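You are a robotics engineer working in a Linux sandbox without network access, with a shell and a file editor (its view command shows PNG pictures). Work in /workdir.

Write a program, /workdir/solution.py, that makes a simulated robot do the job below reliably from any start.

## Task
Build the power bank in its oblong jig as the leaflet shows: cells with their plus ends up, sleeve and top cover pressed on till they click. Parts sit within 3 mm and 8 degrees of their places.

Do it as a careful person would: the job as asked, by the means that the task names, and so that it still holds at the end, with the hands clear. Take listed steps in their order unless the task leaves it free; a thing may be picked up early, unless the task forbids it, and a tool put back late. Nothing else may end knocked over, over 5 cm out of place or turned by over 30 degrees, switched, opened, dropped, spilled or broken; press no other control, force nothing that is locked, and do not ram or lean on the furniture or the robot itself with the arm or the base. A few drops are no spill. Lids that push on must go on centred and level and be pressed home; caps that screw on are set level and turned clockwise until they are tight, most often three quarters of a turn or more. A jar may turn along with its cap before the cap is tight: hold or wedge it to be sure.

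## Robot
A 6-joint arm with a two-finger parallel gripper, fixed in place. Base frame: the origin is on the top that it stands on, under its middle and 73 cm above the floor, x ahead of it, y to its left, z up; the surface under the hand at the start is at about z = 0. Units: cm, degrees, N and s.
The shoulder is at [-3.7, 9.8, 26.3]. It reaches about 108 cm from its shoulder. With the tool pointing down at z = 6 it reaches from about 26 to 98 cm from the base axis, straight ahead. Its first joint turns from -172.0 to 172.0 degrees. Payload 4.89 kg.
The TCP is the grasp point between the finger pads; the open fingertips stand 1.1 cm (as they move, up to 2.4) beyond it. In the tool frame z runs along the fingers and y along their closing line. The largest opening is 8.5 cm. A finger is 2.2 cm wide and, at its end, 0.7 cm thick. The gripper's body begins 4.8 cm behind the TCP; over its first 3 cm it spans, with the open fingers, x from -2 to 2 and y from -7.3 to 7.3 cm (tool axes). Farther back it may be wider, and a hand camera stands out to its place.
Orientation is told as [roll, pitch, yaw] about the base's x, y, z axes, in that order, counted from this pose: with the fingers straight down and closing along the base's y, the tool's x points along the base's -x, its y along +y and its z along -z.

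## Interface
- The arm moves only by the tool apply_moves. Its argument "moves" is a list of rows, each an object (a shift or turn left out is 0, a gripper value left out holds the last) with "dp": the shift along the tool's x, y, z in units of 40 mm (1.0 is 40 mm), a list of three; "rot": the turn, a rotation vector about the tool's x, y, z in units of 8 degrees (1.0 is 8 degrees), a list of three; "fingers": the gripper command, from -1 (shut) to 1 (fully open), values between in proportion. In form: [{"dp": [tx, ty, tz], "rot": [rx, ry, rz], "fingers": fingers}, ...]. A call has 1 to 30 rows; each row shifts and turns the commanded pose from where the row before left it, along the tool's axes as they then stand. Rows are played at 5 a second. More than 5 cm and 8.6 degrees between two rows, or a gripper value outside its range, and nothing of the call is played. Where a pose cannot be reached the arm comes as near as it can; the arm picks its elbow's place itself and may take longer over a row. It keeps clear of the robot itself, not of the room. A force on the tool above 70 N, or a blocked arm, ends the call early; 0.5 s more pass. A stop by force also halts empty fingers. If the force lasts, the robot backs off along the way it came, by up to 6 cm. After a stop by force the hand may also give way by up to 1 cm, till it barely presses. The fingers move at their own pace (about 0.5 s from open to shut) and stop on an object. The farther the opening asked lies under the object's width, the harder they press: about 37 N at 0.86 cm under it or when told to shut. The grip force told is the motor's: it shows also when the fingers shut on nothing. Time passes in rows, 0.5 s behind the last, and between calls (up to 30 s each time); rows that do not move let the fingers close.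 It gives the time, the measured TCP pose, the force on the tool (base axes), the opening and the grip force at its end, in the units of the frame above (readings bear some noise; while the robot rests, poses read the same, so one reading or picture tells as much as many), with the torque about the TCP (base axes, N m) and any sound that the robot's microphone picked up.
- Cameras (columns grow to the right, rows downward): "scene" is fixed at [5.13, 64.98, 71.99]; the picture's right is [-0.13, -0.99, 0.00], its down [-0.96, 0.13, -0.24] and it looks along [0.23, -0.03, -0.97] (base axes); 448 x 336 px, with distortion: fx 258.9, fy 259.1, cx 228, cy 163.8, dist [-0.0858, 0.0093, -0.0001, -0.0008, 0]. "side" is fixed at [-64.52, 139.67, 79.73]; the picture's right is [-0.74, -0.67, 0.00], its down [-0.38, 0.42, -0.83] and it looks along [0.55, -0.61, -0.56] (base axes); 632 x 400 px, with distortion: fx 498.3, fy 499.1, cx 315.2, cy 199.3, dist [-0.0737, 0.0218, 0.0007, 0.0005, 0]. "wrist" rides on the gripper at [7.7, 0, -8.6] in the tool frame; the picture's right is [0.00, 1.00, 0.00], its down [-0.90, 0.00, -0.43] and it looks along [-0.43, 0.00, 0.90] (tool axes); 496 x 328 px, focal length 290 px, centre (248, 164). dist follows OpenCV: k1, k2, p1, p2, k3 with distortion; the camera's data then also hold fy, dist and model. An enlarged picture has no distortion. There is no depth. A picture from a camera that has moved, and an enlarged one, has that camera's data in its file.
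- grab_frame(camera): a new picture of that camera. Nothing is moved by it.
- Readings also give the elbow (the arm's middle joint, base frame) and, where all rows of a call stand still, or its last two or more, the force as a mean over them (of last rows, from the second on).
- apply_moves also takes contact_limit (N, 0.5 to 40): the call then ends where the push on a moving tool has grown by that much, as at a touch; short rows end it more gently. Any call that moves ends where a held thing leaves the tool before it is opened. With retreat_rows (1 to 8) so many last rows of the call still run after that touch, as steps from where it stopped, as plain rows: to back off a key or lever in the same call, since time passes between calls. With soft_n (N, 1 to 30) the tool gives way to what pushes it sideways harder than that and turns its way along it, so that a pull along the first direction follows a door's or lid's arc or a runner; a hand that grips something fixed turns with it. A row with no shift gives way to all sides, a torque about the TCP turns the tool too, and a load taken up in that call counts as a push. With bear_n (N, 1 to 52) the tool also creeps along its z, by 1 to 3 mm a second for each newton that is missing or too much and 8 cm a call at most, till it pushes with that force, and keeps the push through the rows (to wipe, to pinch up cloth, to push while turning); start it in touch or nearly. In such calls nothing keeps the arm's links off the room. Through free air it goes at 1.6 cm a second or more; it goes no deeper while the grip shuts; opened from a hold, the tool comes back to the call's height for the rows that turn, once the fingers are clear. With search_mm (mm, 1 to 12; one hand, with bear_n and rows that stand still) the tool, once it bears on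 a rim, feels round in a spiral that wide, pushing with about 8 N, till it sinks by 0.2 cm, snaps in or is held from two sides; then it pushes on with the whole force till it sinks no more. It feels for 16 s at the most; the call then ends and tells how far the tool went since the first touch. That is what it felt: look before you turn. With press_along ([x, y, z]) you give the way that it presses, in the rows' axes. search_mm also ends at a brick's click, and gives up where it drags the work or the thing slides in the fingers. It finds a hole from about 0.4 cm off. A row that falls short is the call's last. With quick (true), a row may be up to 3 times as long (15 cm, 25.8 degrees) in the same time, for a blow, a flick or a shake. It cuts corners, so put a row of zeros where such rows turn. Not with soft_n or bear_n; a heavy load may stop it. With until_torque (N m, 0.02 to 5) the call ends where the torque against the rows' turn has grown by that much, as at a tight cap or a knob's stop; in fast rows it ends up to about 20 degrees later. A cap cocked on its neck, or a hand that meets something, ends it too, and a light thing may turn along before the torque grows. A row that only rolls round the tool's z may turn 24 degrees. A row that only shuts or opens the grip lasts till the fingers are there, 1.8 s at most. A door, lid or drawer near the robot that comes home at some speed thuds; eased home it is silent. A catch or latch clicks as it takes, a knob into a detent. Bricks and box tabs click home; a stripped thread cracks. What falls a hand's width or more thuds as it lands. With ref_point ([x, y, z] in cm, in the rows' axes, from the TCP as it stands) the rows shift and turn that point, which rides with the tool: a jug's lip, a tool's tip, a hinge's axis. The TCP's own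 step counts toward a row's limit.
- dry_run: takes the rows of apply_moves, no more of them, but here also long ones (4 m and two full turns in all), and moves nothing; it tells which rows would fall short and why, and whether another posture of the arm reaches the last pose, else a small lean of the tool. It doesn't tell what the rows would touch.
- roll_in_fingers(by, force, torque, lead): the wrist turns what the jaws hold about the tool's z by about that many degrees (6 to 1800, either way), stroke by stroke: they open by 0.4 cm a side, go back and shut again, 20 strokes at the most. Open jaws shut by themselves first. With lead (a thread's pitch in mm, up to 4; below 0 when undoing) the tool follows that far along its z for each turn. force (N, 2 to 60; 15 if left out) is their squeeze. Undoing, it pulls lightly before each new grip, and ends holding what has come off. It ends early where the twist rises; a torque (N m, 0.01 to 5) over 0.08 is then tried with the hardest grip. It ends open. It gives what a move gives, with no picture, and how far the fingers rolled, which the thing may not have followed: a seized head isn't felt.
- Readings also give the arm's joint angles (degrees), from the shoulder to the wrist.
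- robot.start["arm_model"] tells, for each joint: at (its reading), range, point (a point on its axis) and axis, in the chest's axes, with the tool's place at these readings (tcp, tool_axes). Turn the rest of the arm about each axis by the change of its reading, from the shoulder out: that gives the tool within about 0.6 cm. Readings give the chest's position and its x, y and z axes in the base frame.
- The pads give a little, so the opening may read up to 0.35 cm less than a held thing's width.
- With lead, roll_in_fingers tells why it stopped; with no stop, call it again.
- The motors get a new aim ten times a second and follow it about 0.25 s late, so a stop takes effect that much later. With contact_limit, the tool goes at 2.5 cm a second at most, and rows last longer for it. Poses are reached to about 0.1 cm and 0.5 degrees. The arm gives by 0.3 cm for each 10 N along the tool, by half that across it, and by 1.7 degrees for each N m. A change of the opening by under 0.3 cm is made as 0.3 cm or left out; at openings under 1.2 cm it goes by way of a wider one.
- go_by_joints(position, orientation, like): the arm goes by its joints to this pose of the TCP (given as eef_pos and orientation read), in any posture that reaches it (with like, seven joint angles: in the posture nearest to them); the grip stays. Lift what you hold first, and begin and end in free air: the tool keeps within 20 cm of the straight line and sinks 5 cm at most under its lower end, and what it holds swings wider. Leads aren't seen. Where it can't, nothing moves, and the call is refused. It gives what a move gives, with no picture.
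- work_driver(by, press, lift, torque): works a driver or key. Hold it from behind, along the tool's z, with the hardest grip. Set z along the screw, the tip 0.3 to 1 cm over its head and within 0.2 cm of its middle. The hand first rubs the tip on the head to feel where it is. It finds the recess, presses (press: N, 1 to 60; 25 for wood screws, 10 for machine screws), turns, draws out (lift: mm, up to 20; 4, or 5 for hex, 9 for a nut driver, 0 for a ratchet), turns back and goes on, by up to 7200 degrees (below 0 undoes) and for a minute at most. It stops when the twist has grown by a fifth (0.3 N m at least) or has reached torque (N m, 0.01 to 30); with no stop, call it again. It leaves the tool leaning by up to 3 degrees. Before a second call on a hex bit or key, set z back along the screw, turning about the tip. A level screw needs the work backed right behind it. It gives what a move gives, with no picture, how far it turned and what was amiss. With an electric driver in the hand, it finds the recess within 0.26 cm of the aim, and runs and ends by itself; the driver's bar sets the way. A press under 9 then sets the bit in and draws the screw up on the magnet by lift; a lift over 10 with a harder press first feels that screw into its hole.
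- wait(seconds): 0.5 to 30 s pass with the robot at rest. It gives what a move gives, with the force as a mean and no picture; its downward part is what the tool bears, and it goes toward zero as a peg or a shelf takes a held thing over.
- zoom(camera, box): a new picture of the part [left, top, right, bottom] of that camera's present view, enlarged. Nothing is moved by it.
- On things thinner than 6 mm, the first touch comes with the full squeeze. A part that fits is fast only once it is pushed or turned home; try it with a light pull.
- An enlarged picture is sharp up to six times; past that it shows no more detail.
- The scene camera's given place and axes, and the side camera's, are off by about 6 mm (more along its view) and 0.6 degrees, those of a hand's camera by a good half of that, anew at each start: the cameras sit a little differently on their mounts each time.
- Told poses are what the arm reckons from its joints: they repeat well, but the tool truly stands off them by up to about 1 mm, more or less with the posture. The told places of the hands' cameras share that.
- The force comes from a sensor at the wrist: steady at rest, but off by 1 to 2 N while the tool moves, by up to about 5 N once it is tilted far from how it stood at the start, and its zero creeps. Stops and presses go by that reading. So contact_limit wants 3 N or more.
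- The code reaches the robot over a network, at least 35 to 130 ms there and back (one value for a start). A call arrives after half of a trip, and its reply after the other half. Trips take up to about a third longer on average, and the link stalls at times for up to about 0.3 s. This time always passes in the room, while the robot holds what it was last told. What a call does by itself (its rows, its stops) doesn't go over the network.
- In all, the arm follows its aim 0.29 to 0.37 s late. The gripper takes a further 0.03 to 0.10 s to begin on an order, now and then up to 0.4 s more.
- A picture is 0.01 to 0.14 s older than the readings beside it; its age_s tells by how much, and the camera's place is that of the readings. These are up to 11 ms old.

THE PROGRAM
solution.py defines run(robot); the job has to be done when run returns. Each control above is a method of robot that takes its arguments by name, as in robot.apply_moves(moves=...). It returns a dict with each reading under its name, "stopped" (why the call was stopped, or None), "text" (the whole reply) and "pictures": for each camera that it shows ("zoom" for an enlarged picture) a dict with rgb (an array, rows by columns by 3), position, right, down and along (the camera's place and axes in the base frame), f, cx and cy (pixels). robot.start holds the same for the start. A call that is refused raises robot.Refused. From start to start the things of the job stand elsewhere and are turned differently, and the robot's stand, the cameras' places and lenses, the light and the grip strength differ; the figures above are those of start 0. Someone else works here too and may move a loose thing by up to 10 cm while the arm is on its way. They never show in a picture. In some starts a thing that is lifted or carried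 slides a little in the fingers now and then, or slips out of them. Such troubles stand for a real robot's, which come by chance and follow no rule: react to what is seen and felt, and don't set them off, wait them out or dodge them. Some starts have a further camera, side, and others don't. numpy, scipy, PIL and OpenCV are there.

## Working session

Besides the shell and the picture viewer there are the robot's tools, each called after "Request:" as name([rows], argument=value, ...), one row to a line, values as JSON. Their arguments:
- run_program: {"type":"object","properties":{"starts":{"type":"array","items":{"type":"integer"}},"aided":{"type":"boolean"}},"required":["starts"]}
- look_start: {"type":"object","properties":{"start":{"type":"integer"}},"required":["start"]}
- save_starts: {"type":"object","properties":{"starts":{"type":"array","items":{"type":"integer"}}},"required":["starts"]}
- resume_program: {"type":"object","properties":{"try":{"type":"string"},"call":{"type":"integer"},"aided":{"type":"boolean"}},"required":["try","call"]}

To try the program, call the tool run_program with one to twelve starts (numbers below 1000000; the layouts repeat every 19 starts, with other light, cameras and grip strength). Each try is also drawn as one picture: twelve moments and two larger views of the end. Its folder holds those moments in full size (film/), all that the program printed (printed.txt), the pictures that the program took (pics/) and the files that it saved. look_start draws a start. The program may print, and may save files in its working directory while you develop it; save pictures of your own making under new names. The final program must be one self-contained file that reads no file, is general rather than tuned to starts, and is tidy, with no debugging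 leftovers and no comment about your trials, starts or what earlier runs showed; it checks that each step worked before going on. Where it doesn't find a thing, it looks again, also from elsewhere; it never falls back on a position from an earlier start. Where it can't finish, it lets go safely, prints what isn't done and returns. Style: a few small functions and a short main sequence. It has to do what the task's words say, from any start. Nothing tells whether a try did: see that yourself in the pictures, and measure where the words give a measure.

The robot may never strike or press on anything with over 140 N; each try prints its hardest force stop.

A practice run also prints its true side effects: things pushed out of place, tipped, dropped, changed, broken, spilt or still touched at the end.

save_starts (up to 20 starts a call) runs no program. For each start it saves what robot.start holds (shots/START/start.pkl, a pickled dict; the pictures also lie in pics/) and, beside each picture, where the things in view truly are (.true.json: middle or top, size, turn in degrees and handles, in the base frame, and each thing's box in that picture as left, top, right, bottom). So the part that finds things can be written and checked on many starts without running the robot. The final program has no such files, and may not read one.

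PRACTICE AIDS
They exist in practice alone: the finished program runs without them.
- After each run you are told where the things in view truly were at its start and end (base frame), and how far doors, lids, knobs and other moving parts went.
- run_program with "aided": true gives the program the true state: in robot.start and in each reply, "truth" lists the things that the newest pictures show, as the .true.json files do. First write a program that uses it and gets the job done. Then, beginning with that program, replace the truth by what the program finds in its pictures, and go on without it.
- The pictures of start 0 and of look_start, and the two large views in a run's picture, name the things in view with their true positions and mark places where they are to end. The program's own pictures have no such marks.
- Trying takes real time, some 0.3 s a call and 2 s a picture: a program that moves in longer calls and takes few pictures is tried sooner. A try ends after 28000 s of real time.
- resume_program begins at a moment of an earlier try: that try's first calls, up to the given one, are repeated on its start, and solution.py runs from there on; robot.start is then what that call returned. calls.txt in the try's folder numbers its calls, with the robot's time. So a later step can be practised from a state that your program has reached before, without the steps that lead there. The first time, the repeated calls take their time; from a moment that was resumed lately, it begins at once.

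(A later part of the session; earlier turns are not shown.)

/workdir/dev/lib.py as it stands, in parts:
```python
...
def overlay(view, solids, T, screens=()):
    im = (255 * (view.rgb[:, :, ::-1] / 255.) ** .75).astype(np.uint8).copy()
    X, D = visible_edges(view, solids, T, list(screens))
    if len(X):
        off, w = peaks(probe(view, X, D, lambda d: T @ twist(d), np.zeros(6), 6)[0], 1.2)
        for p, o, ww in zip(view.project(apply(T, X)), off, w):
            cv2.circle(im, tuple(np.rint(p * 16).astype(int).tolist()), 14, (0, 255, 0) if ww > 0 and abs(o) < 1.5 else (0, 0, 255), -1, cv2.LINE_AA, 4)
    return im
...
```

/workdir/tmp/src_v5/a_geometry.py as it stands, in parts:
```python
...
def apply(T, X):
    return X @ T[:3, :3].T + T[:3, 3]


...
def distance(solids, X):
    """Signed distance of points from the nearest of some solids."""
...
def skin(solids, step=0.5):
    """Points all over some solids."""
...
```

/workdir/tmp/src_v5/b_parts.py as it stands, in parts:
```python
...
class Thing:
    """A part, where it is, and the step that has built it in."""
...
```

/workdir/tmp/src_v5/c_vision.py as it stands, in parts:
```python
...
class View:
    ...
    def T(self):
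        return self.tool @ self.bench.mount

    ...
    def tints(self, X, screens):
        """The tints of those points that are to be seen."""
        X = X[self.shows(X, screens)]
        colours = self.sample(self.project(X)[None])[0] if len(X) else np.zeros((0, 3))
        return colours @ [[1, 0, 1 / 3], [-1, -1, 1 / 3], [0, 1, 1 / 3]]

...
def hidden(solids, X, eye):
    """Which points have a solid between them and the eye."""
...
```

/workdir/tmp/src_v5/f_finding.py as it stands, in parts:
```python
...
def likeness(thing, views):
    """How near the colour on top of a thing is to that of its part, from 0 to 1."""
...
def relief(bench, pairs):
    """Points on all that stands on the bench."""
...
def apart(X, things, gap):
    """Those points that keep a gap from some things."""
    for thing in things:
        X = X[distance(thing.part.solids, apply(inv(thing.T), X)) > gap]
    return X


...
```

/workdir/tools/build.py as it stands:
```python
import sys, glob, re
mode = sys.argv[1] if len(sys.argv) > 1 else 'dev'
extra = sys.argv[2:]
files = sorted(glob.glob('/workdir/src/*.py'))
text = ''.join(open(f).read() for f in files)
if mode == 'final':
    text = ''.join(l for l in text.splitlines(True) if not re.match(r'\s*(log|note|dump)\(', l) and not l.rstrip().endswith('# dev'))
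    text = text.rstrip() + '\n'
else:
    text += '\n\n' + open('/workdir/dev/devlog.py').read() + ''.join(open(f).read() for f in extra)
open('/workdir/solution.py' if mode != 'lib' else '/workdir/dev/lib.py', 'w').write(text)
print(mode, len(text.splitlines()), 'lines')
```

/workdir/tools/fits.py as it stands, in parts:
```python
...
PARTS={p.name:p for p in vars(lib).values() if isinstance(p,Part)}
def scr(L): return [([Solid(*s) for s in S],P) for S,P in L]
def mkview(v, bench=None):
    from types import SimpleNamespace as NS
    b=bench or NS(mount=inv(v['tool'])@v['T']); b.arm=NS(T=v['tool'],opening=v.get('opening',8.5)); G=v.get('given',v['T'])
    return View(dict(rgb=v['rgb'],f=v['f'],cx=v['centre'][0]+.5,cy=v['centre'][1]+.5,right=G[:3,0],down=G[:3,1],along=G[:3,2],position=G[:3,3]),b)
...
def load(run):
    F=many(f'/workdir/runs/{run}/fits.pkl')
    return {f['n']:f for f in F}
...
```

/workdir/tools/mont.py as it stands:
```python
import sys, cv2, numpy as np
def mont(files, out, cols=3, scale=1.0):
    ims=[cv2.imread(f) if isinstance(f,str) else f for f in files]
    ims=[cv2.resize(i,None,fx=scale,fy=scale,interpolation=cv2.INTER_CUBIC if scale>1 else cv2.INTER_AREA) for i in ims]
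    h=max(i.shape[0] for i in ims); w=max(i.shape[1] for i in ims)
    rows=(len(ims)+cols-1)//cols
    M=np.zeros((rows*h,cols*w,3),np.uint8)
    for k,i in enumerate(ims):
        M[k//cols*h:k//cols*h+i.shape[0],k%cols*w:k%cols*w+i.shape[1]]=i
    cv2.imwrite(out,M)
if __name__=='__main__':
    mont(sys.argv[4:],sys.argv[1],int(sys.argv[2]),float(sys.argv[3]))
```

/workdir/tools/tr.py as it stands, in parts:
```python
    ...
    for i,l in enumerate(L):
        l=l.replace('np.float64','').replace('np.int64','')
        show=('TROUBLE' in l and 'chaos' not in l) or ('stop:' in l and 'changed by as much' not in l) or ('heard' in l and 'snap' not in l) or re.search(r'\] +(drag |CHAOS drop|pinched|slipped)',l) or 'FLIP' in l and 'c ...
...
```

```bash
cd /workdir && sed -n '366,448p' runs/026_start39/log.txt | grep -v "refine.*sup" | cut -c1-190 | sed 's/np.float64//g' ; sed -n '366,448p' runs/026_start39/log.txt | grep "refine \(board\|lens\)" | cut -c1-170
```

```text
[ 5406]   stray board 0.87 [5.79, 56.86, 0.24, 29.59, -1.03, -0.18]
[ 5423]   search board 31 [(278, (0.96), 0), (278, (0.96), 0), (278, (0.96), 0), (277, (0.96), 0), (277, (0.96), 0), (274, (0.95),
[ 5423]   admit board 0.94 [5.82, 56.9, 0.03, 29.63, 0.0, 0.0]
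[ 5423]   way round 0.71 0.06 
[ 5425]    truth teal case sleeve [22.7, 39.9, 2.7] 90
[ 5428]   way round 0.71 0.06 
[ 5428] pick board [5.82, 56.89, 3.68, -150.41, -0.0, -0.0] 0.66
[ 5430] fit138 pre board [5.84, 56.95, 0.04, 29.56, 0.0, 0.0] sup 0.87 d [0.05, 0.05, -0.0, 0.0, -0.0, -0.03]
[ 5431]   grip 0.68 0.66 [0.8, -0.7, 0.3]
[ 5435] fit139 hand board [14.32, 71.83, 11.39, -90.34, 0.97, 0.01] sup 0.79 d [-0.02, -0.04, -0.07, -0.19, 0.97, -0.04]
[ 5435]   in hand [0.04, 0.03, 0.07, -0.19, -0.97, 0.03] 0.79 0.68
[ 5438]    stop: stopped in row 7: the force on the tool changed by as much as was asked ["stopped in row 7: the force on the tool changed by as much as was asked; the commanded pose now lie
[ 5438]   PUT board [-0.11, 0.02, -0.03, -0.09, 0.57, 0.34] [0.5, -0.2, 1.0] False
[ 5444]   way round 0.62 0.06 
[ 5444] PLACED board True [-0.05, -0.0, 0.0, 0.0, 0.0, 0.22] [0.03, -0.11, 8.7, -0.05, 0.0, 0.0]
[ 5451] pick lens [17.28, 51.98, 3.1, 57.33, -0.0, -0.0] 1.3
[ 5453] fit142 pre lens [17.28, 52.0, -0.05, -137.56, 0.0, 0.0] sup 0.9 d [-0.02, -0.01, 0.0, -0.0, 0.0, 0.11]
[ 5454]   grip 1.28 1.3 [0.3, -0.1, 1.1]
[ 5456] CHAOS drop lens 0 [16.65, 56.5, 13.21] 1 [16.69, 56.48, 13.15]
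[ 5456]    heard : thud
[ 5456] TROUBLE chaos
[ 5507] peak MB 479
[ 5517] missing ['lens']
[ 5524]   admit lens 0.16 [14.39, 74.0, 9.14, -90.16, 0.0, 0.0]
[ 5524]   clumps [(36, [16.6, 56.4, 1.3]), (73, [4.3, 47.7, 1.0]), (80, [17.7, 85.6, 1.4]), (31, [19.2, 44.1, 4.7]), (21, [11.6, 73.3, 5.0]), (21, [27.7, 41.0, 3.8])]
[ 5527]   search lens 31 [(45, (0.95), 174), (45, (0.95), 174), (45, (0.95), 174), (45, (0.95), 174), (45, (0.95), 174), (45, (0.9
[ 5527]   stray lens 0.94 [16.64, 56.49, 1.81, -178.63, -0.54, -174.36]
[ 5533]   search lens 25 [(94, (0.95), 1), (94, (0.95), 1), (93, (0.94), 1), (93, (0.94), 1), (92, (0.94), 1), (92, (0.94), 1)]
[ 5533]   admit lens 0.92 [16.69, 56.46, 0.03, -55.26, 0.0, 0.0]
[ 5534]    truth teal case sleeve [22.7, 39.9, 2.7] 90
[ 5539] pick lens [16.67, 56.46, 3.13, 71.17, -0.0, 0.0] 1.3
[ 5541] fit149 pre lens [16.68, 56.47, -0.02, -48.82, 0.0, 0.0] sup 0.95 d [-0.01, 0.01, 0.0, -0.0, 0.0, 0.01]
[ 5542]   grip 1.28 1.3 [0.7, -0.1, 0.2]
[ 5545] fit150 hand lens [14.34, 74.1, 12.81, -0.2, 0.03, 0.67] sup 0.7 d [0.0, 0.06, -0.02, 0.79, 0.22, 0.03]
[ 5545]   in hand [-0.01, -0.02, 0.02, 0.21, -0.79, -0.02] 0.7 1.28
[ 5547]    stop: stopped in row 7: the force on the tool changed by as much as was asked ["stopped in row 7: the force on the tool changed by as much as was asked; the commanded pose now lie
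[ 5547]   PUT lens [0.05, 0.02, 0.96, -0.02, 0.21, 0.16] [0.4, 0.6, 0.6] False
[ 5550]    stop: stopped in row 3: the force on the tool changed by as much as was asked ["stopped in row 3: the force on the tool changed by as much as was asked; the commanded pose now lie
[ 5550]   PUT lens [-0.0, 0.07, 0.94, 0.21, 0.23, -0.04] [-0.1, 0.0, 0.6] False
[ 5552] fit151 hand lens [14.41, 74.0, 12.82, -0.17, -0.04, 0.05] sup 0.74 d [0.01, -0.01, 0.02, 0.18, 0.15, 0.03]
[ 5552]   in hand [0.02, -0.0, -0.02, -0.04, -0.23, -0.03] 0.74 1.28
[ 5555]    stop: stopped in row 7: the force on the tool changed by as much as was asked ["stopped in row 7: the force on the tool changed by as much as was asked; the commanded pose now lie
[ 5555]   PUT lens [0.02, 0.01, 0.98, 0.09, 0.09, 0.19] [0.5, 0.1, 0.9] False
[ 5557]    stop: stopped in row 3: the force on the tool changed by as much as was asked ["stopped in row 3: the force on the tool changed by as much as was asked; the commanded pose now lie
[ 5557]   PUT lens [0.03, 0.06, 0.98, -0.0, 0.04, -0.01] [0.3, -0.3, 0.8] False
[ 5560] fit152 hand lens [14.39, 73.97, 12.8, -0.17, -0.02, 0.01] sup 0.72 d [-0.0, -0.01, 0.02, 0.01, -0.06, -0.01]
[ 5560]   in hand [0.01, 0.01, -0.02, 0.06, 0.02, 0.01] 0.72 1.28
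[ 5563]    stop: stopped in row 6: the force on the tool changed by as much as was asked ["stopped in row 6: the force on the tool changed by as much as was asked; the commanded pose now lie
[ 5563]   PUT lens [0.02, -0.03, 0.98, 0.01, -0.02, -0.21] [0.5, 0.6, 0.6] False
[ 5565]    stop: stopped in row 4: the force on the tool changed by as much as was asked ["stopped in row 4: the force on the tool changed by as much as was asked; the commanded pose now lie
[ 5565]   PUT lens [0.0, 0.02, 0.98, 0.01, -0.02, 0.39] [0.8, 0.3, 0.9] False
[ 5565] TROUBLE the lens does not go in
[ 5570]    stop: stopped in row 15: the force on the tool changed by as much as was asked ["stopped in row 15: the force on the tool changed by as much as was asked; the commanded pose now l
[ 5622] peak MB 479
[ 5631] missing []
[ 5631]   clumps [(104, [4.2, 47.8, 1.2]), (72, [16.9, 85.4, 1.3]), (15, [17.4, 70.4, 4.2]), (18, [12.2, 74.4, 4.8]), (6, [28.2, 41.3, 1.9]), (8, [-10.2, 57.4, 0.8])]
[ 5633]    truth teal case sleeve [22.7, 39.9, 2.7] 90
[ 5641] pick lens [18.53, 55.85, 3.18, 63.65, 0.0, 0.0] 1.3
[ 5643] fit158 pre lens [18.51, 55.85, 0.03, 3.67, 0.0, 0.0] sup 0.94 d [-0.02, 0.01, 0.0, -0.0, -0.0, 0.01]
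[ 5644]   grip 1.28 1.3 [0.2, -0.1, 0.4]
[ 5647] fit159 hand lens [14.38, 74.04, 12.82, 14.65, -0.85, 0.86] sup 0.78 d [0.0, 0.03, 0.04, 1.1, -0.64, -0.0]
[ 5647]   in hand [0.04, 0.01, -0.04, -0.0, -1.27, 0.01] 0.78 1.28
[ 5650]    stop: stopped in row 9: the force on the tool changed by as much as was asked ["stopped in row 9: the force on the tool changed by as much as was asked; the commanded pose now lie
[ 5650]   PUT lens [0.0, 0.06, 0.06, 0.16, 0.14, 0.21] [0.8, -0.1, 0.3] False
[ 5657] PLACED lens True [-0.03, 0.01, -0.01, -0.0, 0.0, 2.57] [-2.1, -0.08, 9.16, -27.48, 0.0, -0.0]
[ 5664] pick push cap [3.02, 85.93, 3.23, 89.69, -0.0, -0.0] 1.3
[ 5423] fit136 refine board [5.82, 56.9, 0.03, 29.63, 0.0, 0.0] sup 0.96 d [0.0, -0.0, 0.0, -0.12, -0.18, -0.04]
[ 5428] fit137 refine board [5.82, 56.89, 0.04, 29.59, 0.0, 0.0] sup 0.95 d [0.0, -0.01, 0.01, 0.0, -0.0, -0.03]
[ 5443] fit140 refine board [14.39, 71.9, 8.67, -90.16, 0.0, 0.0] sup 0.92 d [0.05, -0.02, 0.0, 0.09, -0.57, -0.11]
[ 5448] fit141 refine lens [17.28, 51.98, -0.05, -137.67, 0.0, 0.0] sup 0.92 d [-0.04, -0.06, -0.34, -0.0, 0.0, 90.35]
[ 5524] fit146 refine lens [14.17, 74.0, 9.08, -52.96, 0.0, -0.0] sup 0.34 d [0.0, -0.22, -0.06, -0.0, 0.0, 37.2]
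[ 5533] fit147 refine lens [16.69, 56.46, 0.03, -55.26, 0.0, 0.0] sup 0.93 d [0.0, -0.01, 0.0, -0.47, -0.54, -88.72]
[ 5537] fit148 refine lens [16.67, 56.46, -0.02, -48.83, 0.0, -0.0] sup 0.94 d [-0.0, -0.01, -0.05, -0.0, 0.0, 6.43]
[ 5631] fit156 refine lens [18.5, 55.83, 0.12, 169.81, 0.0, 0.0] sup 0.74 d [0.05, -0.04, 0.1, -0.4, -0.16, -130.02]
[ 5638] fit157 refine lens [18.53, 55.85, 0.03, 3.65, 0.0, -0.0] sup 0.94 d [-0.03, -0.02, -0.09, 0.0, 0.0, -166.16]
[ 5657] fit160 refine lens [14.42, 74.02, 9.13, -117.59, 0.0, 0.0] sup 0.9 d [0.03, -0.03, -0.01, 0.08, -0.26, -132.63]
```

```bash
cd /workdir && f() { sed -n "$2p" runs/$1/log.txt | grep -v "stop: stopped in row" | cut -c9-150 | sed 's/np.float64//g'; echo; }; f 026_start38 55,78; f 026_start44 553,566 ; f 026_start35 350,362; f 026_start26 196,212
```

```text
fit029 hand bottom cap [14.62, 66.95, 3.47, 89.52, -0.09, 0.34] sup 0.77 d [-0.01, -0.1, -0.02, -0.06, 0.01, -0.3]
  in hand [0.01, -0.1, 0.02, 0.06, 0.01, 0.3] 0.77 5.4
  PUT bottom cap [0.02, -0.05, -0.02, -0.16, 0.01, 0.07] [0.0, 0.1, 0.9] False
fit030 refine bottom cap [14.6, 66.98, 0.9, 89.93, 0.0, -0.0] sup 0.82 d [-0.02, 0.01, -0.02, 0.16, -0.01, -0.08]
PLACED bottom cap True [-0.01, -0.03, -0.02, -0.0, 0.0, -0.01] [0.01, 0.03, 0.98, 179.99, 0.0, -0.0]
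fit031 refine yellow spacer [-2.71, 95.92, -0.04, 39.27, -0.0, -0.0] sup 0.89 d [-0.04, 0.1, 0.01, 0.0, -0.0, 0.03]
pick yellow spacer [-2.42, 95.56, 3.26, 129.27, -15.0, -0.0] 6.6
fit032 pre yellow spacer [-2.69, 95.92, -0.04, 39.33, -0.0, -0.0] sup 0.89 d [0.02, -0.01, -0.0, 0.0, -0.0, 0.06]
  grip 6.6 6.6 [0.2, -0.5, -0.5]
fit033 hand yellow spacer [14.75, 66.99, 4.54, -89.82, 0.2, -0.46] sup 0.94 d [-0.03, 0.07, -0.08, -0.26, 0.2, 0.11]
  in hand [-0.06, 0.01, 0.1, -0.22, 0.26, -0.06] 0.94 6.6
  PUT yellow spacer [0.0, 0.0, 0.58, 0.34, 0.1, 0.12] [-1.0, -0.3, 1.9] False
  PUT yellow spacer [-0.02, 0.02, 0.6, 0.04, 0.1, 0.02] [-0.5, 0.0, 1.4] False
fit034 hand yellow spacer [14.63, 66.99, 4.67, -90.0, 0.08, 0.55] sup 0.93 d [0.0, 0.02, 0.0, 0.41, -0.02, 0.05]
  in hand [0.01, -0.0, -0.0, 0.0, -0.41, -0.05] 0.93 6.6
  PUT yellow spacer [-0.03, -0.0, -0.0, -0.05, 0.09, 0.07] [-0.6, -0.4, 1.6] False
fit035 refine yellow spacer [14.58, 67.05, 1.35, -89.99, -0.0, -0.0] sup 0.93 d [-0.04, -0.02, 0.04, 0.05, -0.09, -0.09]
PLACED yellow spacer True [-0.07, -0.02, 0.04, -0.0, -0.0, 0.07] [-0.06, 0.01, 1.44, 0.06, -0.0, -0.0]
fit036 refine cell [22.52, 75.57, -0.06, 143.06, 0.0, -0.0] sup 0.82 d [0.1, 0.01, 0.07, 0.0, 0.0, -77.56]
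  way round 0.02 -0.3 

pick sleeve [26.53, 53.01, 7.22, -0.14, -0.0, -0.0] 5.4
fit212 pre sleeve [26.52, 53.0, -0.02, -0.13, -0.0, -0.0] sup 0.9 d [-0.01, -0.01, 0.0, 0.0, -0.0, 0.02]
  grip 5.4 5.4 [-1.0, 0.8, -0.4]
fit213 hand sleeve [14.56, 66.96, 13.33, 90.2, -0.52, 0.11] sup 0.92 d [-0.0, 0.01, 0.07, 0.01, -0.22, -0.06]
  in hand [0.03, 0.01, -0.07, -0.01, -0.22, 0.06] 0.92 5.4
  PUT sleeve [-0.02, 0.04, 0.4, 0.11, 0.08, -0.06] [-0.4, 0.8, -1.5] False
  press 2.56 [1.3, 0.2, -0.2] False
  press 2.38 [0.6, 0.3, 0.3] False
  press 2.37 [-0.2, 0.2, 1.9] False
  press 2.36 [-0.3, 1.5, 5.6] False
  press 2.35 [-0.4, -1.0, 8.1] False
  press 2.34 [-0.6, -0.3, 12.2] False
  press 2.34 [-0.7, -0.8, 14.6] False

pick sleeve [56.01, -5.36, 7.29, -29.77, 0.0, 0.0] 5.4
fit137 pre sleeve [56.05, -5.35, 0.05, 149.99, -0.0, -0.0] sup 0.89 d [-0.03, -0.03, 0.0, -0.0, 0.0, -0.23]
  grip 5.4 5.4 [-0.8, 0.9, 0.4]
fit138 hand sleeve [68.17, 14.57, 13.22, 179.78, 0.42, -0.19] sup 0.92 d [-0.08, -0.02, -0.03, -0.09, 0.32, -0.05]
  in hand [-0.04, 0.01, 0.03, -0.09, -0.32, 0.05] 0.92 5.4
  PUT sleeve [-0.1, 0.09, 0.57, 0.31, 0.22, -0.32] [-0.6, 1.0, -0.5] False
  PUT sleeve [-0.03, 0.04, 0.14, 0.21, 0.22, 0.08] [-0.3, 0.3, 1.2] False
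  press 2.36 [-0.7, 0.6, 3.0] False
  press 2.35 [-1.4, 0.4, 7.4] False
  press 2.35 [0.1, -0.3, 9.3] False
  press 2.31 [-3.6, -0.2, 14.1] False

  grip 1.8 1.82 [0.2, -0.6, 0.3]
fit095 hand cell [15.46, 74.22, 10.1, -60.36, -0.1, -0.38] sup 0.97 d [-0.07, 0.02, -0.04, -0.18, 0.25, 0.01]
  in hand [-0.05, -0.03, 0.04, -0.28, -0.12, 0.01] 0.97 1.8
  PUT cell [-0.01, 0.07, 0.04, 0.12, 0.19, 0.33] [0.1, -0.7, 0.2] False
fit096 refine cell [15.58, 74.18, 1.59, -131.32, 0.0, 0.0] sup 0.96 d [0.07, -0.0, 0.02, 0.54, -0.19, -71.57]
  way round -0.0 -0.3 
PLACED cell True [-0.01, 0.03, 0.02, -0.0, 0.0, 3.7] [-2.16, 1.04, 1.59, -41.32, 0.0, 0.0]
fit097 refine cell [-7.49, 80.75, 0.89, 0.0, 90.0, -62.47] sup 0.83 d [-0.04, -0.01, -0.01, 0.04, -0.0, -0.0]
  way round 0.1 -0.3 
rearrange cell [6.54, 60.02, 0.0, -60.0, 0.0, 0.0] [5.14, 61.41, 6.23, 135.0, 70.0, -0.0]
pick cell [-4.16, 86.04, 2.8, -112.15, -19.29, -15.92] 1.82
fit098 pre cell [-7.53, 80.74, 0.89, 0.0, 90.0, -62.46] sup 0.97 d [-0.0, 0.03, -0.03, 0.01, -0.0, -0.0]
TROUBLE the fingers met something on their way to the cell
peak MB 477
fit099 refine sleeve [21.11, 38.84, 2.73, 86.57, 0.0, 90.0] sup 0.97 d [-0.04, 0.08, 0.01, 0.0, -0.11, -0.0]
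fit100 refine cell [28.33, 95.15, -0.02, -134.08, 0.0, 0.0] sup 0.9 d [0.03, 0.03, 0.01, 0.0, 0.0, -13.5]
```

```bash
cd /workdir && sed -n '203,290p' runs/026_start26/log.txt | grep "stop\|pick\|rearr\|grip\|PUT\|TROUBLE\|pre \|in hand" | sed 's/stopped in row \([0-9]*\): the force.*"\]/row \1/' | cut -c9-190; python3 tools/fits.py 026_start26 97 98
```

```text
rearrange cell [6.54, 60.02, 0.0, -60.0, 0.0, 0.0] [5.14, 61.41, 6.23, 135.0, 70.0, -0.0]
pick cell [-4.16, 86.04, 2.8, -112.15, -19.29, -15.92] 1.82
fit098 pre cell [-7.53, 80.74, 0.89, 0.0, 90.0, -62.46] sup 0.97 d [-0.0, 0.03, -0.03, 0.01, -0.0, -0.0]
   stop: row 2 [-4.07, 86.07, 3.01, -112.3, -19.5, -15.9] 2.67
TROUBLE the fingers met something on their way to the cell
rearrange cell [6.54, 58.02, 0.0, -60.0, 0.0, 0.0] [5.11, 59.44, 6.23, 135.0, 70.0, -0.0]
pick cell [-4.17, 86.05, 2.8, -112.2, -19.29, -15.92] 1.82
fit109 pre cell [-7.57, 80.68, 0.85, 0.0, 90.0, -62.43] sup 0.96 d [-0.0, 0.01, -0.1, -0.01, -0.0, 0.0]
   stop: row 2 [-4.05, 86.12, 3.04, -112.3, -19.3, -15.8] 2.67
TROUBLE the fingers met something on their way to the cell
rearrange cell [6.54, 58.02, 0.0, -60.0, 0.0, 0.0] [5.15, 59.4, 6.23, 135.0, 70.0, -0.0]
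pick cell [-4.17, 86.05, 2.8, -112.11, -19.29, -15.92] 1.82
fit120 pre cell [-7.52, 80.74, 0.91, 0.0, 90.0, -62.49] sup 0.96 d [0.0, 0.02, -0.02, 0.02, -0.0, -0.0]
   stop: row 2 [-4.05, 86.09, 3.02, -111.8, -19.5, -15.8] 2.67
TROUBLE the fingers met something on their way to the cell
rearrange cell [-3.6, 83.25, 0.91, 0.0, 90.0, 87.5] [-3.37, 77.86, 2.75, 92.5, 0.0, 0.0]
pick cell [-5.01, 85.54, 2.71, -117.5, 0.0, 0.0] 1.82
fit131 pre cell [-7.53, 80.74, 0.87, 0.0, 90.0, -62.46] sup 0.92 d [0.0, 0.02, -0.02, 0.04, -0.0, -0.0]
  grip 1.8 1.82 [-0.3, -0.7, 2.8]
  in hand [-0.0, -0.02, 0.0, 0.07, 0.1, 0.02] 0.91 1.8
   stop: row 5 [-3.38, 77.91, 2.78, 92.8, -0.4, 0.6] 1.8
  PUT cell [0.05, -0.04, -0.04, -0.28, 0.0, -0.13] [0.2, -0.8, 1.5] False
rearrange cell [-3.46, 80.01, 0.0, 180.0, 0.0, 0.0] [-1.62, 80.01, 5.92, -0.0, 65.0, 0.0]
pick cell [-3.51, 77.35, 2.64, 92.72, -25.0, 0.0] 1.82
fit134 pre cell [-3.78, 83.44, 0.79, 0.0, 90.0, 87.41] sup 0.87 d [-0.0, 0.02, -0.16, 0.13, -0.0, -0.0]
  grip 1.8 1.82 [-0.7, -1.5, 3.0]
  in hand [-0.04, 0.06, -0.15, 0.07, 0.19, 0.47] 0.91 1.8
   stop: row 5 [-1.74, 80.0, 5.94, 1.8, 64.6, 1.6] 1.8
  PUT cell [0.04, 0.04, 0.07, 0.01, 0.0, 0.12] [0.0, -2.1, 4.3] False
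pick cell [-3.46, 80.02, 7.86, 79.97, 0.0, -0.0] 1.82
fit137 pre cell [-3.47, 80.04, 0.02, 155.28, 0.0, -0.0] sup 1.0 d [0.02, -0.01, -0.0, -0.0, -0.0, 0.31]
  grip 1.83 1.82 [-0.7, -0.6, 1.3]
```

View /workdir/tmp/a.png

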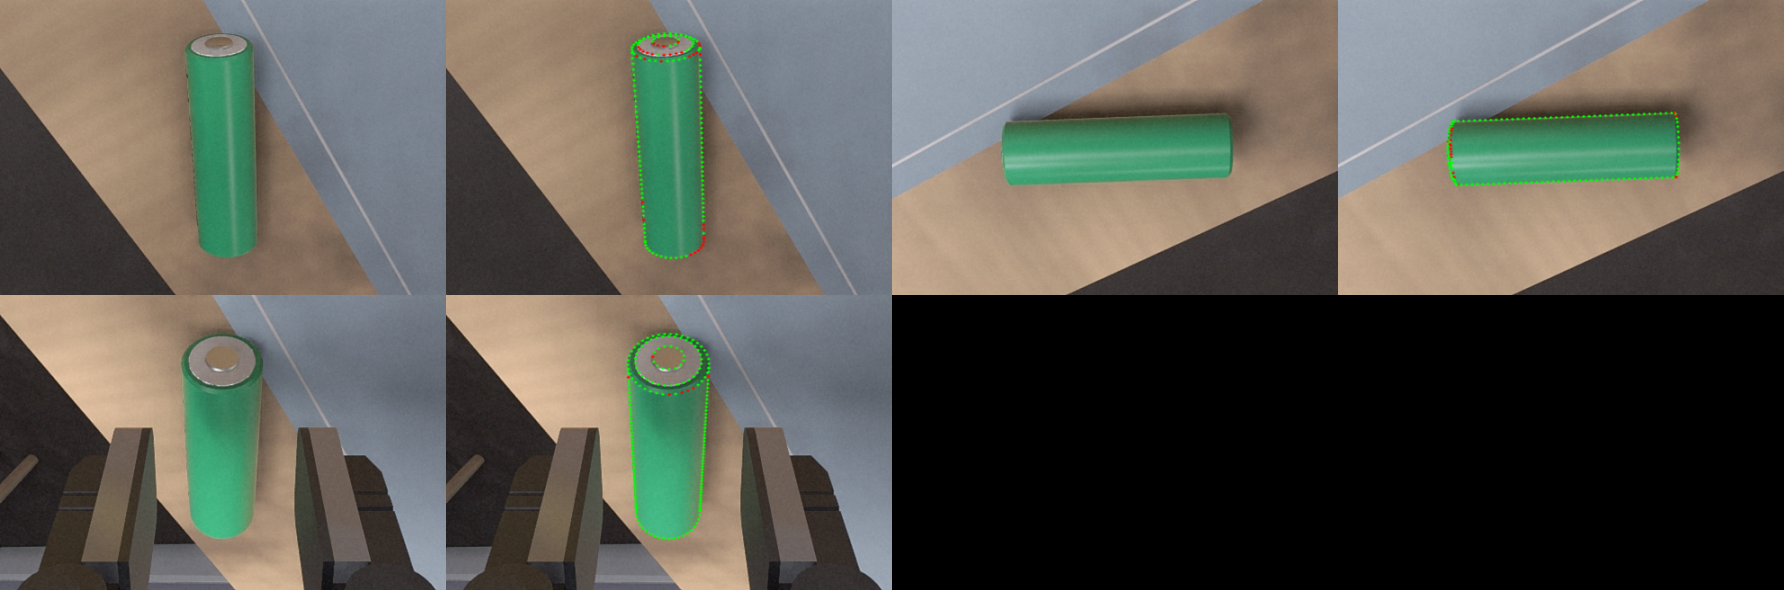

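```bash
cd /workdir && sed -n '218,382p' runs/026_start38/log.txt | grep "stop\|pick\|rearr\|grip\|PUT\|TROUBLE\|pre \|in hand\|refine board\|way round\|truth green conv\|PLACED" | sed 's/stopped in row \([0-9]*\): the force.*"\]/row \1/' | cut -c9-170
```

```text
fit084 refine board [1.26, 78.17, -0.05, 91.92, 0.0, 0.0] sup 0.95 d [0.0, -0.0, 0.0, -0.04, -0.13, -0.03]
  way round 1.01 0.05 
fit085 refine board [1.25, 78.19, -0.08, 91.9, 0.0, 0.0] sup 0.95 d [0.01, 0.01, -0.03, 0.0, -0.0, -0.02]
  way round 1.03 0.05 
rearrange board [-1.42, 79.0, 0.0, 30.0, 0.0, 0.0] [-1.42, 79.0, 3.64, 30.0, -0.0, 0.0]
pick board [1.25, 78.19, 3.56, 91.9, 0.0, 0.0] 0.66
fit086 pre board [1.26, 78.18, -0.08, 91.88, 0.0, 0.0] sup 0.92 d [-0.01, -0.01, 0.0, 0.0, -0.0, -0.01]
  grip 0.67 0.66 [-0.1, 0.5, 1.3]
  in hand [0.04, -0.06, -0.0, -0.33, -0.15, 0.22] 0.89 0.67
   stop: row 6 [-1.41, 79.18, 3.59, 30.0, 0.0, -0.1] 0.67
  PUT board [0.06, 0.07, -0.1, 0.03, -0.15, -0.12] [-0.1, -0.2, 1.6] False
fit088 refine board [-1.42, 79.13, -0.05, 29.84, -0.0, -0.0] sup 0.95 d [0.02, 0.04, 0.05, -0.03, 0.05, -0.03]
  way round 0.94 0.05 
rearrange board [-1.42, 79.0, 0.0, 30.0, 0.0, 0.0] [-1.42, 79.0, 3.64, 30.0, -0.0, 0.0]
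pick board [-1.42, 79.13, 3.59, 29.84, -0.0, -0.0] 0.66
fit089 pre board [-1.41, 79.11, -0.05, 29.9, -0.0, -0.0] sup 0.93 d [-0.0, -0.02, 0.0, 0.0, -0.0, 0.05]
  grip 0.67 0.66 [-0.6, -0.2, 0.7]
  in hand [0.05, -0.1, 0.02, -0.27, -0.28, 0.19] 0.89 0.67
   stop: row 5 [-1.4, 79.12, 3.56, 30.3, 0.3, 0.0] 0.67
  PUT board [0.04, 0.02, -0.1, 0.17, 0.12, 0.16] [-0.7, -0.3, 0.9] False
fit091 refine board [-1.4, 79.1, -0.06, 30.13, -0.0, -0.0] sup 0.95 d [0.02, 0.05, 0.05, -0.17, -0.12, -0.02]
  way round 0.95 0.05 
rearrange board [-1.42, 79.0, 0.0, -150.0, 0.0, 0.0] [-1.42, 79.0, 3.64, 30.0, -0.0, 0.0]
pick board [-1.4, 79.1, 3.58, -149.87, 0.0, 0.0] 0.66
fit092 pre board [-1.45, 79.16, -0.06, 30.11, -0.0, -0.0] sup 0.9 d [-0.01, 0.08, 0.0, -0.0, 0.0, -0.03]
  grip 0.67 0.66 [-0.2, 0.0, 1.2]
  in hand [-0.04, -0.02, -0.0, -0.46, 0.17, -0.03] 0.91 0.67
   stop: row 5 [-1.5, 79.07, 3.57, 30.0, -0.6, -0.4] 0.67
  PUT board [-0.03, -0.02, -0.08, -0.26, 0.13, -0.04] [-0.2, -0.1, 1.2] False
fit094 refine board [-1.38, 79.08, -0.07, -150.16, 0.0, -0.0] sup 0.94 d [-0.04, -0.04, 0.01, 0.16, -0.13, -0.12]
  way round 0.81 0.03 
rearrange board [-1.42, 79.0, 0.0, 120.0, 0.0, 0.0] [-1.42, 79.0, 3.7, 30.0, 0.0, 0.0]
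pick board [-1.38, 79.08, 3.63, 119.84, -0.0, -0.0] 1.36
fit095 pre board [-1.4, 79.12, -0.07, -150.25, 0.0, -0.0] sup 0.96 d [0.0, -0.04, 0.0, 0.0, 0.0, -0.09]
  grip 1.39 1.36 [-0.3, -0.2, 0.3]
  in hand [-0.02, -0.03, -0.01, 0.39, -0.17, 0.11] 0.86 1.39
   stop: row 6 [-1.42, 79.07, 3.62, 30.1, 0.1, 0.4] 1.39
  PUT board [0.03, -0.04, -0.05, -0.17, 0.09, 0.14] [-1.0, -0.5, 1.5] False
fit097 refine board [-1.4, 79.07, -0.03, 120.19, 0.0, -0.0] sup 0.95 d [0.02, -0.03, 0.02, -0.43, 0.01, 0.05]
  way round 0.78 0.03 
pick board [-1.4, 79.07, 1.91, 30.19, -0.0, -0.0] 6.2
fit098 pre board [-1.44, 79.06, -0.03, 120.2, 0.0, -0.0] sup 0.02 d [0.01, 0.04, 0.0, -0.0, -0.0, 0.01]
TROUBLE the board is no longer where it was
fit103 refine board [-1.49, 79.01, -0.03, 120.26, -0.0, 0.0] sup 0.05 d [0.0, 0.11, -0.0, 0.0, -0.0, 0.07]
fit104 refine board [14.63, 66.98, 8.41, -90.19, 0.0, -0.0] sup 0.55 d [0.06, -0.04, -0.21, -0.0, 0.0, -0.21]
fit105 refine board [6.02, 75.58, -0.05, 120.14, 0.0, 0.0] sup 0.96 d [-0.0, -0.0, 0.0, -0.16, -0.03, -0.01]
  way round 1.0 0.05 
fit106 refine board [6.03, 75.6, -0.06, 120.1, 0.0, 0.0] sup 0.95 d [0.01, -0.02, -0.0, 0.0, -0.0, -0.04]
  way round 0.84 0.06 
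rearrange board [-1.42, 71.0, 0.0, 30.0, 0.0, 0.0] [-1.42, 71.0, 3.64, 30.0, -0.0, 0.0]
pick board [6.03, 75.6, 3.59, 120.1, 0.0, 0.0] 0.66
fit107 pre board [6.0, 75.6, -0.06, 120.08, 0.0, 0.0] sup 0.95 d [0.01, 0.02, 0.0, 0.0, -0.0, -0.03]
  grip 0.67 0.66 [-0.5, -0.5, 1.0]
  in hand [-0.01, -0.1, -0.01, 0.11, -0.25, -0.19] 0.91 0.67
   stop: row 6 [-1.4, 71.01, 3.63, 30.0, -0.3, -0.0] 0.67
  PUT board [0.03, -0.08, -0.05, 0.09, -0.15, -0.01] [-0.2, 0.5, 1.9] False
fit109 refine board [-1.37, 71.0, -0.05, 29.88, -0.0, -0.0] sup 0.93 d [0.01, 0.05, 0.01, -0.09, 0.15, -0.11]
  way round 0.92 0.05 
rearrange board [-1.42, 71.0, 0.0, 30.0, 0.0, 0.0] [-1.42, 71.0, 3.64, 30.0, -0.0, 0.0]
pick board [-1.37, 71.0, 3.59, 29.88, -0.0, -0.0] 0.66
fit110 pre board [-1.38, 70.99, -0.05, 29.84, -0.0, -0.0] sup 0.93 d [-0.01, -0.01, 0.0, -0.0, 0.0, -0.04]
  grip 0.67 0.66 [-0.4, 0.3, 1.5]
  in hand [0.03, -0.12, -0.01, 0.18, -0.32, 0.03] 0.89 0.67
   stop: row 5 [-1.43, 71.17, 3.67, 29.8, 0.3, -0.1] 0.67
  PUT board [0.03, 0.08, -0.05, 0.12, -0.02, -0.15] [-0.2, 0.5, 2.1] False
fit112 refine board [-1.45, 71.11, -0.06, 29.57, -0.0, -0.0] sup 0.94 d [0.1, 0.03, 0.01, -0.12, 0.02, -0.28]
  way round 0.95 0.05 
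rearrange board [-1.42, 71.0, 0.0, -150.0, 0.0, 0.0] [-1.42, 71.0, 3.64, 30.0, -0.0, 0.0]
pick board [-1.45, 71.11, 3.58, -150.43, 0.0, 0.0] 0.66
fit113 pre board [-1.49, 71.14, -0.06, 29.56, -0.0, -0.0] sup 0.95 d [-0.02, 0.06, 0.0, -0.0, 0.0, -0.01]
  grip 0.67 0.66 [-0.6, 0.4, 1.1]
  in hand [-0.04, -0.14, 0.0, 0.08, -0.05, -0.03] 0.93 0.67
   stop: row 5 [-1.48, 70.99, 3.58, 30.0, -0.2, -0.2] 0.67
  PUT board [-0.02, 0.05, -0.07, -0.12, 0.15, 0.0] [-0.5, -0.3, 1.7] False
fit115 refine board [-1.36, 71.0, -0.09, -150.15, 0.0, 0.0] sup 0.94 d [-0.04, -0.01, -0.0, 0.12, -0.15, -0.16]
  way round 0.82 0.02 
rearrange board [-1.42, 71.0, 0.0, 120.0, 0.0, 0.0] [-1.42, 71.0, 3.7, 30.0, 0.0, 0.0]
pick board [-1.36, 71.0, 3.61, 119.85, 0.0, -0.0] 1.36
fit116 pre board [-1.35, 71.06, -0.09, -150.3, 0.0, 0.0] sup 0.96 d [-0.04, -0.05, 0.0, 0.0, -0.0, -0.15]
  grip 1.39 1.36 [-0.7, -0.1, 1.4]
  in hand [-0.04, -0.02, -0.07, 0.42, -0.15, 0.11] 0.87 1.39
   stop: row 6 [-1.46, 71.06, 3.57, 29.9, 0.3, 0.4] 1.39
  PUT board [0.04, -0.04, -0.03, 0.05, 0.02, -0.06] [-0.7, -0.1, 1.6] False
fit118 refine board [-1.42, 71.07, 0.01, 119.94, 0.0, -0.0] sup 0.94 d [0.01, 0.0, 0.06, -0.05, -0.02, 0.0]
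  way round 0.97 0.04 
pick board [-1.42, 71.07, 1.91, 29.94, -0.0, -0.0] 6.2
fit119 pre board [-1.41, 71.01, 0.01, 119.9, 0.0, -0.0] sup 0.95 d [-0.05, 0.02, -0.0, 0.0, 0.0, -0.05]
  grip 5.09 6.2 [-1.0, -2.1, 7.7]
TROUBLE the board is not between the fingers
fit124 refine board [14.64, 67.0, 8.39, -90.07, -0.0, -0.0] sup 0.56 d [0.04, -0.03, -0.22, -0.0, -0.0, -0.09]
fit125 refine board [-1.32, 71.11, -0.06, 119.33, -0.0, 0.0] sup 0.96 d [-0.0, -0.0, 0.0, -0.18, 0.08, 0.01]
  way round 0.92 0.05 
fit126 refine board [-1.32, 71.13, -0.04, 119.4, -0.0, 0.0] sup 0.93 d [0.01, -0.0, 0.02, 0.0, 0.0, 0.08]
  way round 0.96 0.05 
pick board [-1.32, 71.13, 3.6, -60.6, 0.0, -0.0] 0.66
fit127 pre board [-1.43, 71.09, -0.04, 119.31, -0.0, 0.0] sup 0.9 d [0.02, 0.11, -0.0, -0.0, -0.0, -0.09]
  grip 0.67 0.66 [-0.5, -0.9, 0.7]
  in hand [0.01, -0.11, 0.06, -0.55, -0.55, 0.36] 0.84 0.67
   stop: row 6 [14.59, 67.11, 12.28, 90.2, 0.7, -0.5] 0.67
  PUT board [-0.02, 0.0, -0.02, 0.06, -0.04, 0.12] [-0.7, -0.4, 2.2] False
fit129 refine board [14.67, 66.99, 8.6, -89.99, 0.0, 0.0] sup 0.94 d [0.07, -0.01, -0.01, -0.06, 0.04, -0.13]
  way round 0.98 0.02 
PLACED board True [0.05, -0.0, -0.01, 0.0, 0.0, -0.01] [-0.0, 0.1, 8.69, 0.06, 0.0, 0.0]
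pick lens [29.0, 41.74, 3.08, 46.49, -0.0, 0.0] 1.3
fit131 pre lens [29.03, 41.76, -0.07, -58.46, 0.0, 0.0] sup 0.89 d [-0.01, 0.04, 0.0, -0.0, 0.0, 0.05]
  grip 1.27 1.3 [-0.2, -0.4, 1.1]
  in hand [0.08, -0.01, -0.08, -0.04, -1.38, 0.0] 0.9 1.27
   stop: row 9 [14.63, 69.28, 12.22, 75.0, 1.1, 0.0] 1.27
  PUT lens [-0.06, 0.1, 0.04, -0.16, 0.11, -0.12] [-0.5, 0.0, 1.9] False
PLACED lens True [0.03, 0.08, 0.01, 0.0, 0.0, -3.48] [-2.18, 0.08, 9.18, 116.58, 0.0, 0.0]
pick push cap [9.35, 94.39, 3.17, 70.22, -10.0, -0.0] 1.3
```

```bash
cd /workdir && python3 tools/build.py lib && cat > tmp/t44.py <<'E'
import sys
sys.path[:0]=['/workdir/tools']
from fits import *
from types import SimpleNamespace as NS
for run,ks in (('026_start38',range(0,6)),):
  f=open(f'/workdir/runs/{run}/surveys.pkl','rb')
  for k in ks:
    s=pickle.load(f)
    pairs=[[mkview(v) for v in p] for p in s['pairs']]
    b=NS(stack=[Thing(PARTS[n],T) for n,T in s['stack']],loose=[Thing(PARTS[n],T) for n,T in s['loose']])
    X=relief(b,pairs); Y=apart(X,b.stack+b.loose,1.3)
    Z=apply(inv(b.stack[0].T),Y); Z=Z[(abs(Z[:,0])<10)&(abs(Z[:,1])<9)]
    print(run,k,len(b.stack),len(X),len(Y),len(Z))
    if len(Z)>1:
        lab=fclusterdata(Z,1.5,'distance')
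        for l in set(lab): print('   ',(lab==l).sum(),Z[lab==l].mean(0).round(1),Z[lab==l][:,2].max().round(1))
E
python3 tmp/t44.py
```

```text
lib 1388 lines
026_start38 0 1 12654 12455 66
    64 [ 8.6 -8.   5. ] 7.2
    2 [ 1.3 -4.5  3. ] 3.2
026_start38 1 10 11635 10508 50
    50 [ 8.9 -5.2  1.1] 1.7
026_start38 2 11 12129 11091 3
    2 [ 0.7  1.  10.1] 10.1
    1 [-2.   4.6  2.5] 2.5
026_start38 3 11 12904 11873 44
    39 [-8.  -8.1  1.5] 2.5
    2 [ 2.8 -1.7 10.1] 10.1
    3 [ 1.   0.6 10.9] 11.3
026_start38 4 11 11254 10072 2
    2 [-4.4  4.6  2.5] 2.5
026_start38 5 13 11855 10742 0
```

```bash
cd /workdir && grep -h "drag\|touch\|bear" runs/0{19,20,21,24,26}_*/log.txt | cut -c9-150; grep -l "\] drag " runs/*/log.txt
```

```text
drag sleeve [89.89, -60.77, 8.06, -45.97, -35.0, 0.0] [-4.5, 7.79, 0.0]
  touch [0.41, -0.06, -0.27, 0.03, -0.1, 0.19] [0.8, 0.0, 1.7]
  bear [0.41, -0.06, -0.27, -0.02, -0.1, 0.11] [-0.3, 0.7, 3.9]
  dragged [84.92, -52.69, 8.04, -46.2, -35.3, 0.1] [1.8, -1.7, 4.1]
drag sleeve [101.47, 30.0, 8.04, 17.44, -20.0, 0.0] [-2.33, -8.69, 0.0]
  touch [0.35, 0.04, -0.11, 0.08, 0.2, -0.05] [-0.6, 0.1, 1.3]
  bear [0.35, 0.04, -0.1, 0.08, 0.2, -0.05] [-1.7, -0.2, 3.4]
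  dragged [98.84, 21.4, 8.01, 17.5, -19.9, 0.0] [-1.4, 2.4, 6.6]
drag sleeve [99.38, -47.71, 7.91, -27.06, -40.0, -0.0] [-8.69, -2.33, 0.0]
  touch [0.41, -0.01, -0.32, -0.31, -0.1, 0.1] [0.3, 2.1, -1.3]
  bear [0.41, -0.01, -0.32, -0.31, -0.1, 0.1] [-1.0, 2.4, 1.3]
  dragged [90.35, -49.73, 7.89, -27.2, -40.3, 0.5] [1.9, 3.6, 1.3]
drag board [100.86, 33.51, 4.6, -110.04, 50.0, -0.0] [-4.5, -7.79, 0.0]
  touch [-0.4, -0.03, -0.46, -0.19, 0.0, -0.09] [-2.2, -1.5, -0.8]
  bear [-0.41, -0.04, -0.46, -0.29, 0.1, -0.09] [-3.4, -1.5, 1.9]
  dragged [96.08, 25.11, 4.35, -110.0, 50.0, 0.3] [-2.2, -1.6, -2.2]
drag board [99.67, 31.73, 4.83, 68.83, -30.0, 0.0] [-3.54, -3.54, 0.0]
  touch [0.43, -0.07, -0.23, -0.04, 0.2, -0.24] [-1.1, -1.2, 0.1]
  bear [0.43, -0.07, -0.22, 0.01, 0.1, -0.32] [-2.6, -1.0, 2.6]
  dragged [95.97, 27.82, 4.8, 69.2, -30.0, -0.3] [-1.0, -0.4, 1.8]
drag cell [55.03, 9.82, 4.46, -48.02, -10.0, 0.0] [-6.36, -6.36, 0.0]
  touch [0.25, -0.05, 0.13, 0.03, 0.3, 0.18] [0.1, -0.2, 0.5]
  bear [0.26, -0.05, 0.14, 0.03, 0.3, 0.18] [-1.0, -0.5, 5.1]
  dragged [48.54, 3.61, 4.25, -48.2, -9.7, 0.1] [2.3, -0.2, 4.2]
drag push cap [6.94, 102.4, 3.84, 79.45, -30.0, 0.0] [-2.33, -8.69, 0.0]
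  touch [0.35, 0.09, -0.12, 0.17, -0.0, -0.22] [-0.2, -0.7, 2.3]
  bear [0.35, 0.12, -0.11, 0.17, -0.1, -0.22] [-0.9, -0.9, 4.6]
  dragged [4.5, 93.45, 3.57, 79.7, -30.0, -0.3] [-0.4, 0.4, 0.9]
drag push cap [7.11, 102.27, 3.83, 79.36, -30.0, -0.0] [-2.33, -8.69, 0.0]
  touch [0.31, 0.03, -0.14, -0.12, 0.2, 0.13] [-1.0, -0.8, 2.3]
  bear [0.31, 0.06, -0.12, -0.12, 0.1, 0.13] [-1.0, -1.4, 4.1]
  dragged [4.62, 93.25, 3.44, 79.2, -29.9, 0.1] [-1.0, -0.3, 0.5]
drag push cap [7.3, 102.26, 3.83, 79.25, -30.0, 0.0] [-2.33, -8.69, 0.0]
  touch [0.44, 0.12, -0.14, -0.03, -0.2, -0.22] [-0.8, -0.8, 2.3]
  bear [0.49, 0.09, -0.14, -0.03, -0.3, -0.22] [-0.8, -1.7, 4.1]
  dragged [4.7, 93.06, 3.48, 79.5, -30.3, -0.1] [-1.0, 0.1, 0.6]
drag push cap [7.27, 102.17, 3.87, 79.26, -30.0, 0.0] [-2.33, -8.69, 0.0]
  touch [0.68, 0.33, -0.21, 0.03, -0.1, 0.05] [-0.8, -1.1, 2.7]
  bear [0.68, 0.34, -0.2, 0.03, -0.2, 0.05] [-1.3, -1.4, 4.9]
  dragged [4.58, 92.75, 3.59, 79.2, -30.1, 0.0] [-1.1, -0.3, 0.6]
runs/019_start15/log.txt
runs/019_start17/log.txt
runs/019_start3/log.txt
runs/020_start10/log.txt
runs/024_start16/log.txt
runs/026_start38/log.txt
```

```bash
cd /workdir && grep -B1 "admit board 0.6[45]\|admit orange spacer 0.77\|admit contact plate 0.9 \|admit push cap 0.75\|admit bottom cap 0.79" runs/026_start{39,35,44,38}/log.txt | grep fit | cut -c1-140; cat > tmp/t45.py <<'E'
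import sys
sys.path[:0]=['/workdir/tools']
from fits import *
ims=[]
for run,n in [a.split(':') for a in sys.argv[1:]]:
    f=load(run)[int(n)]; t=Thing(PARTS[f['part']],f['T']); vs=[mkview(v) for v in f['views']]
    solids, middle = t.part.solids, t.middle()
    X = t.skin[~hidden(solids, t.skin + 0.05 * t.T[2, :3], t.centre + 1000 * t.T[2, :3])]
    X = apply(t.T, X[distance(solids, X + 0.05 * t.T[2, :3]) > 0.03])
    print(run,n,f['part'],round(f['support'],2),round(likeness(t,vs),2),[np.median(v.tints(middle + (X - middle) * [0.8, 0.8, 1], []),0).round(2) for v in vs])
    ims+=[overlay(v,t.part.solids,t.T,scr(f['screens'])) for v in vs]
mont(ims,'/workdir/tmp/a.png',4,0.7)
E
```

```text
runs/026_start39/log.txt-[  480] fit041 refine bottom cap [16.53, 83.57, 0.93, 5.51, 0.17, 21.33] sup 0.85 d [0.0, 0.01, 0.0, 0.3, -0.03, -0
runs/026_start39/log.txt-[ 2585] fit103 refine board [20.5, 79.25, 1.66, -8.76, -0.23, -131.34] sup 0.85 d [-0.0, -0.0, 0.0, -0.08, 0.02, 0.
runs/026_start39/log.txt-[ 4177] fit117 refine board [20.49, 79.25, 1.65, -8.74, -0.18, -131.28] sup 0.85 d [-0.0, -0.0, 0.0, -0.04, 0.02, 0
runs/026_start35/log.txt-[ 1083] fit066 refine orange spacer [68.63, 6.67, 2.61, -178.61, 15.19, -165.08] sup 0.97 d [-0.0, 0.0, -0.0, 0.0, 
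runs/026_start44/log.txt-[ 5797] fit161 refine contact plate [24.83, 56.19, 0.4, -101.52, 0.0, -180.0] sup 1.0 d [-0.0, 0.0, -0.0, -0.13, 0.
runs/026_start38/log.txt-[ 3323] fit145 refine push cap [7.76, 103.26, 0.55, 0.0, 90.0, 141.09] sup 0.86 d [-0.02, 0.01, -0.0, 0.2, 0.58, -2
runs/026_start38/log.txt-[ 3440] fit151 refine push cap [7.97, 103.06, 0.52, 0.0, 90.0, 148.81] sup 0.91 d [-0.0, 0.0, -0.0, 0.05, 0.12, -2.
```

```bash
cd /workdir && python3 tmp/t45.py 026_start39:103 026_start35:66 026_start44:161 026_start38:145 026_start39:41 024_start16:71
```

```text
026_start39 103 board 0.85 0.56 [array([-0.4 , -0.27,  4.  ]), array([-0.35, -0.28,  4.09])]
026_start35 66 orange spacer 0.97 0.64 [array([ 0.57, -0.47,  4.28]), array([ 0.51, -0.37,  4.62])]
026_start44 161 contact plate 1.0 0.81 [array([-0.25,  0.42,  4.59]), array([-0.27,  0.42,  4.4 ])]
026_start38 145 push cap 0.86 0.76 [array([ 0.88, -0.07,  5.02]), array([ 1.06, -0.11,  4.79])]
026_start39 41 bottom cap 0.85 0.87 [array([ 0.03, -0.02,  4.06]), array([ 0.02, -0.01,  3.89])]
024_start16 71 cell 0.79 0.7 [array([-0.83, -0.4 ,  5.2 ]), array([-0.88, -0.46,  5.08])]
```

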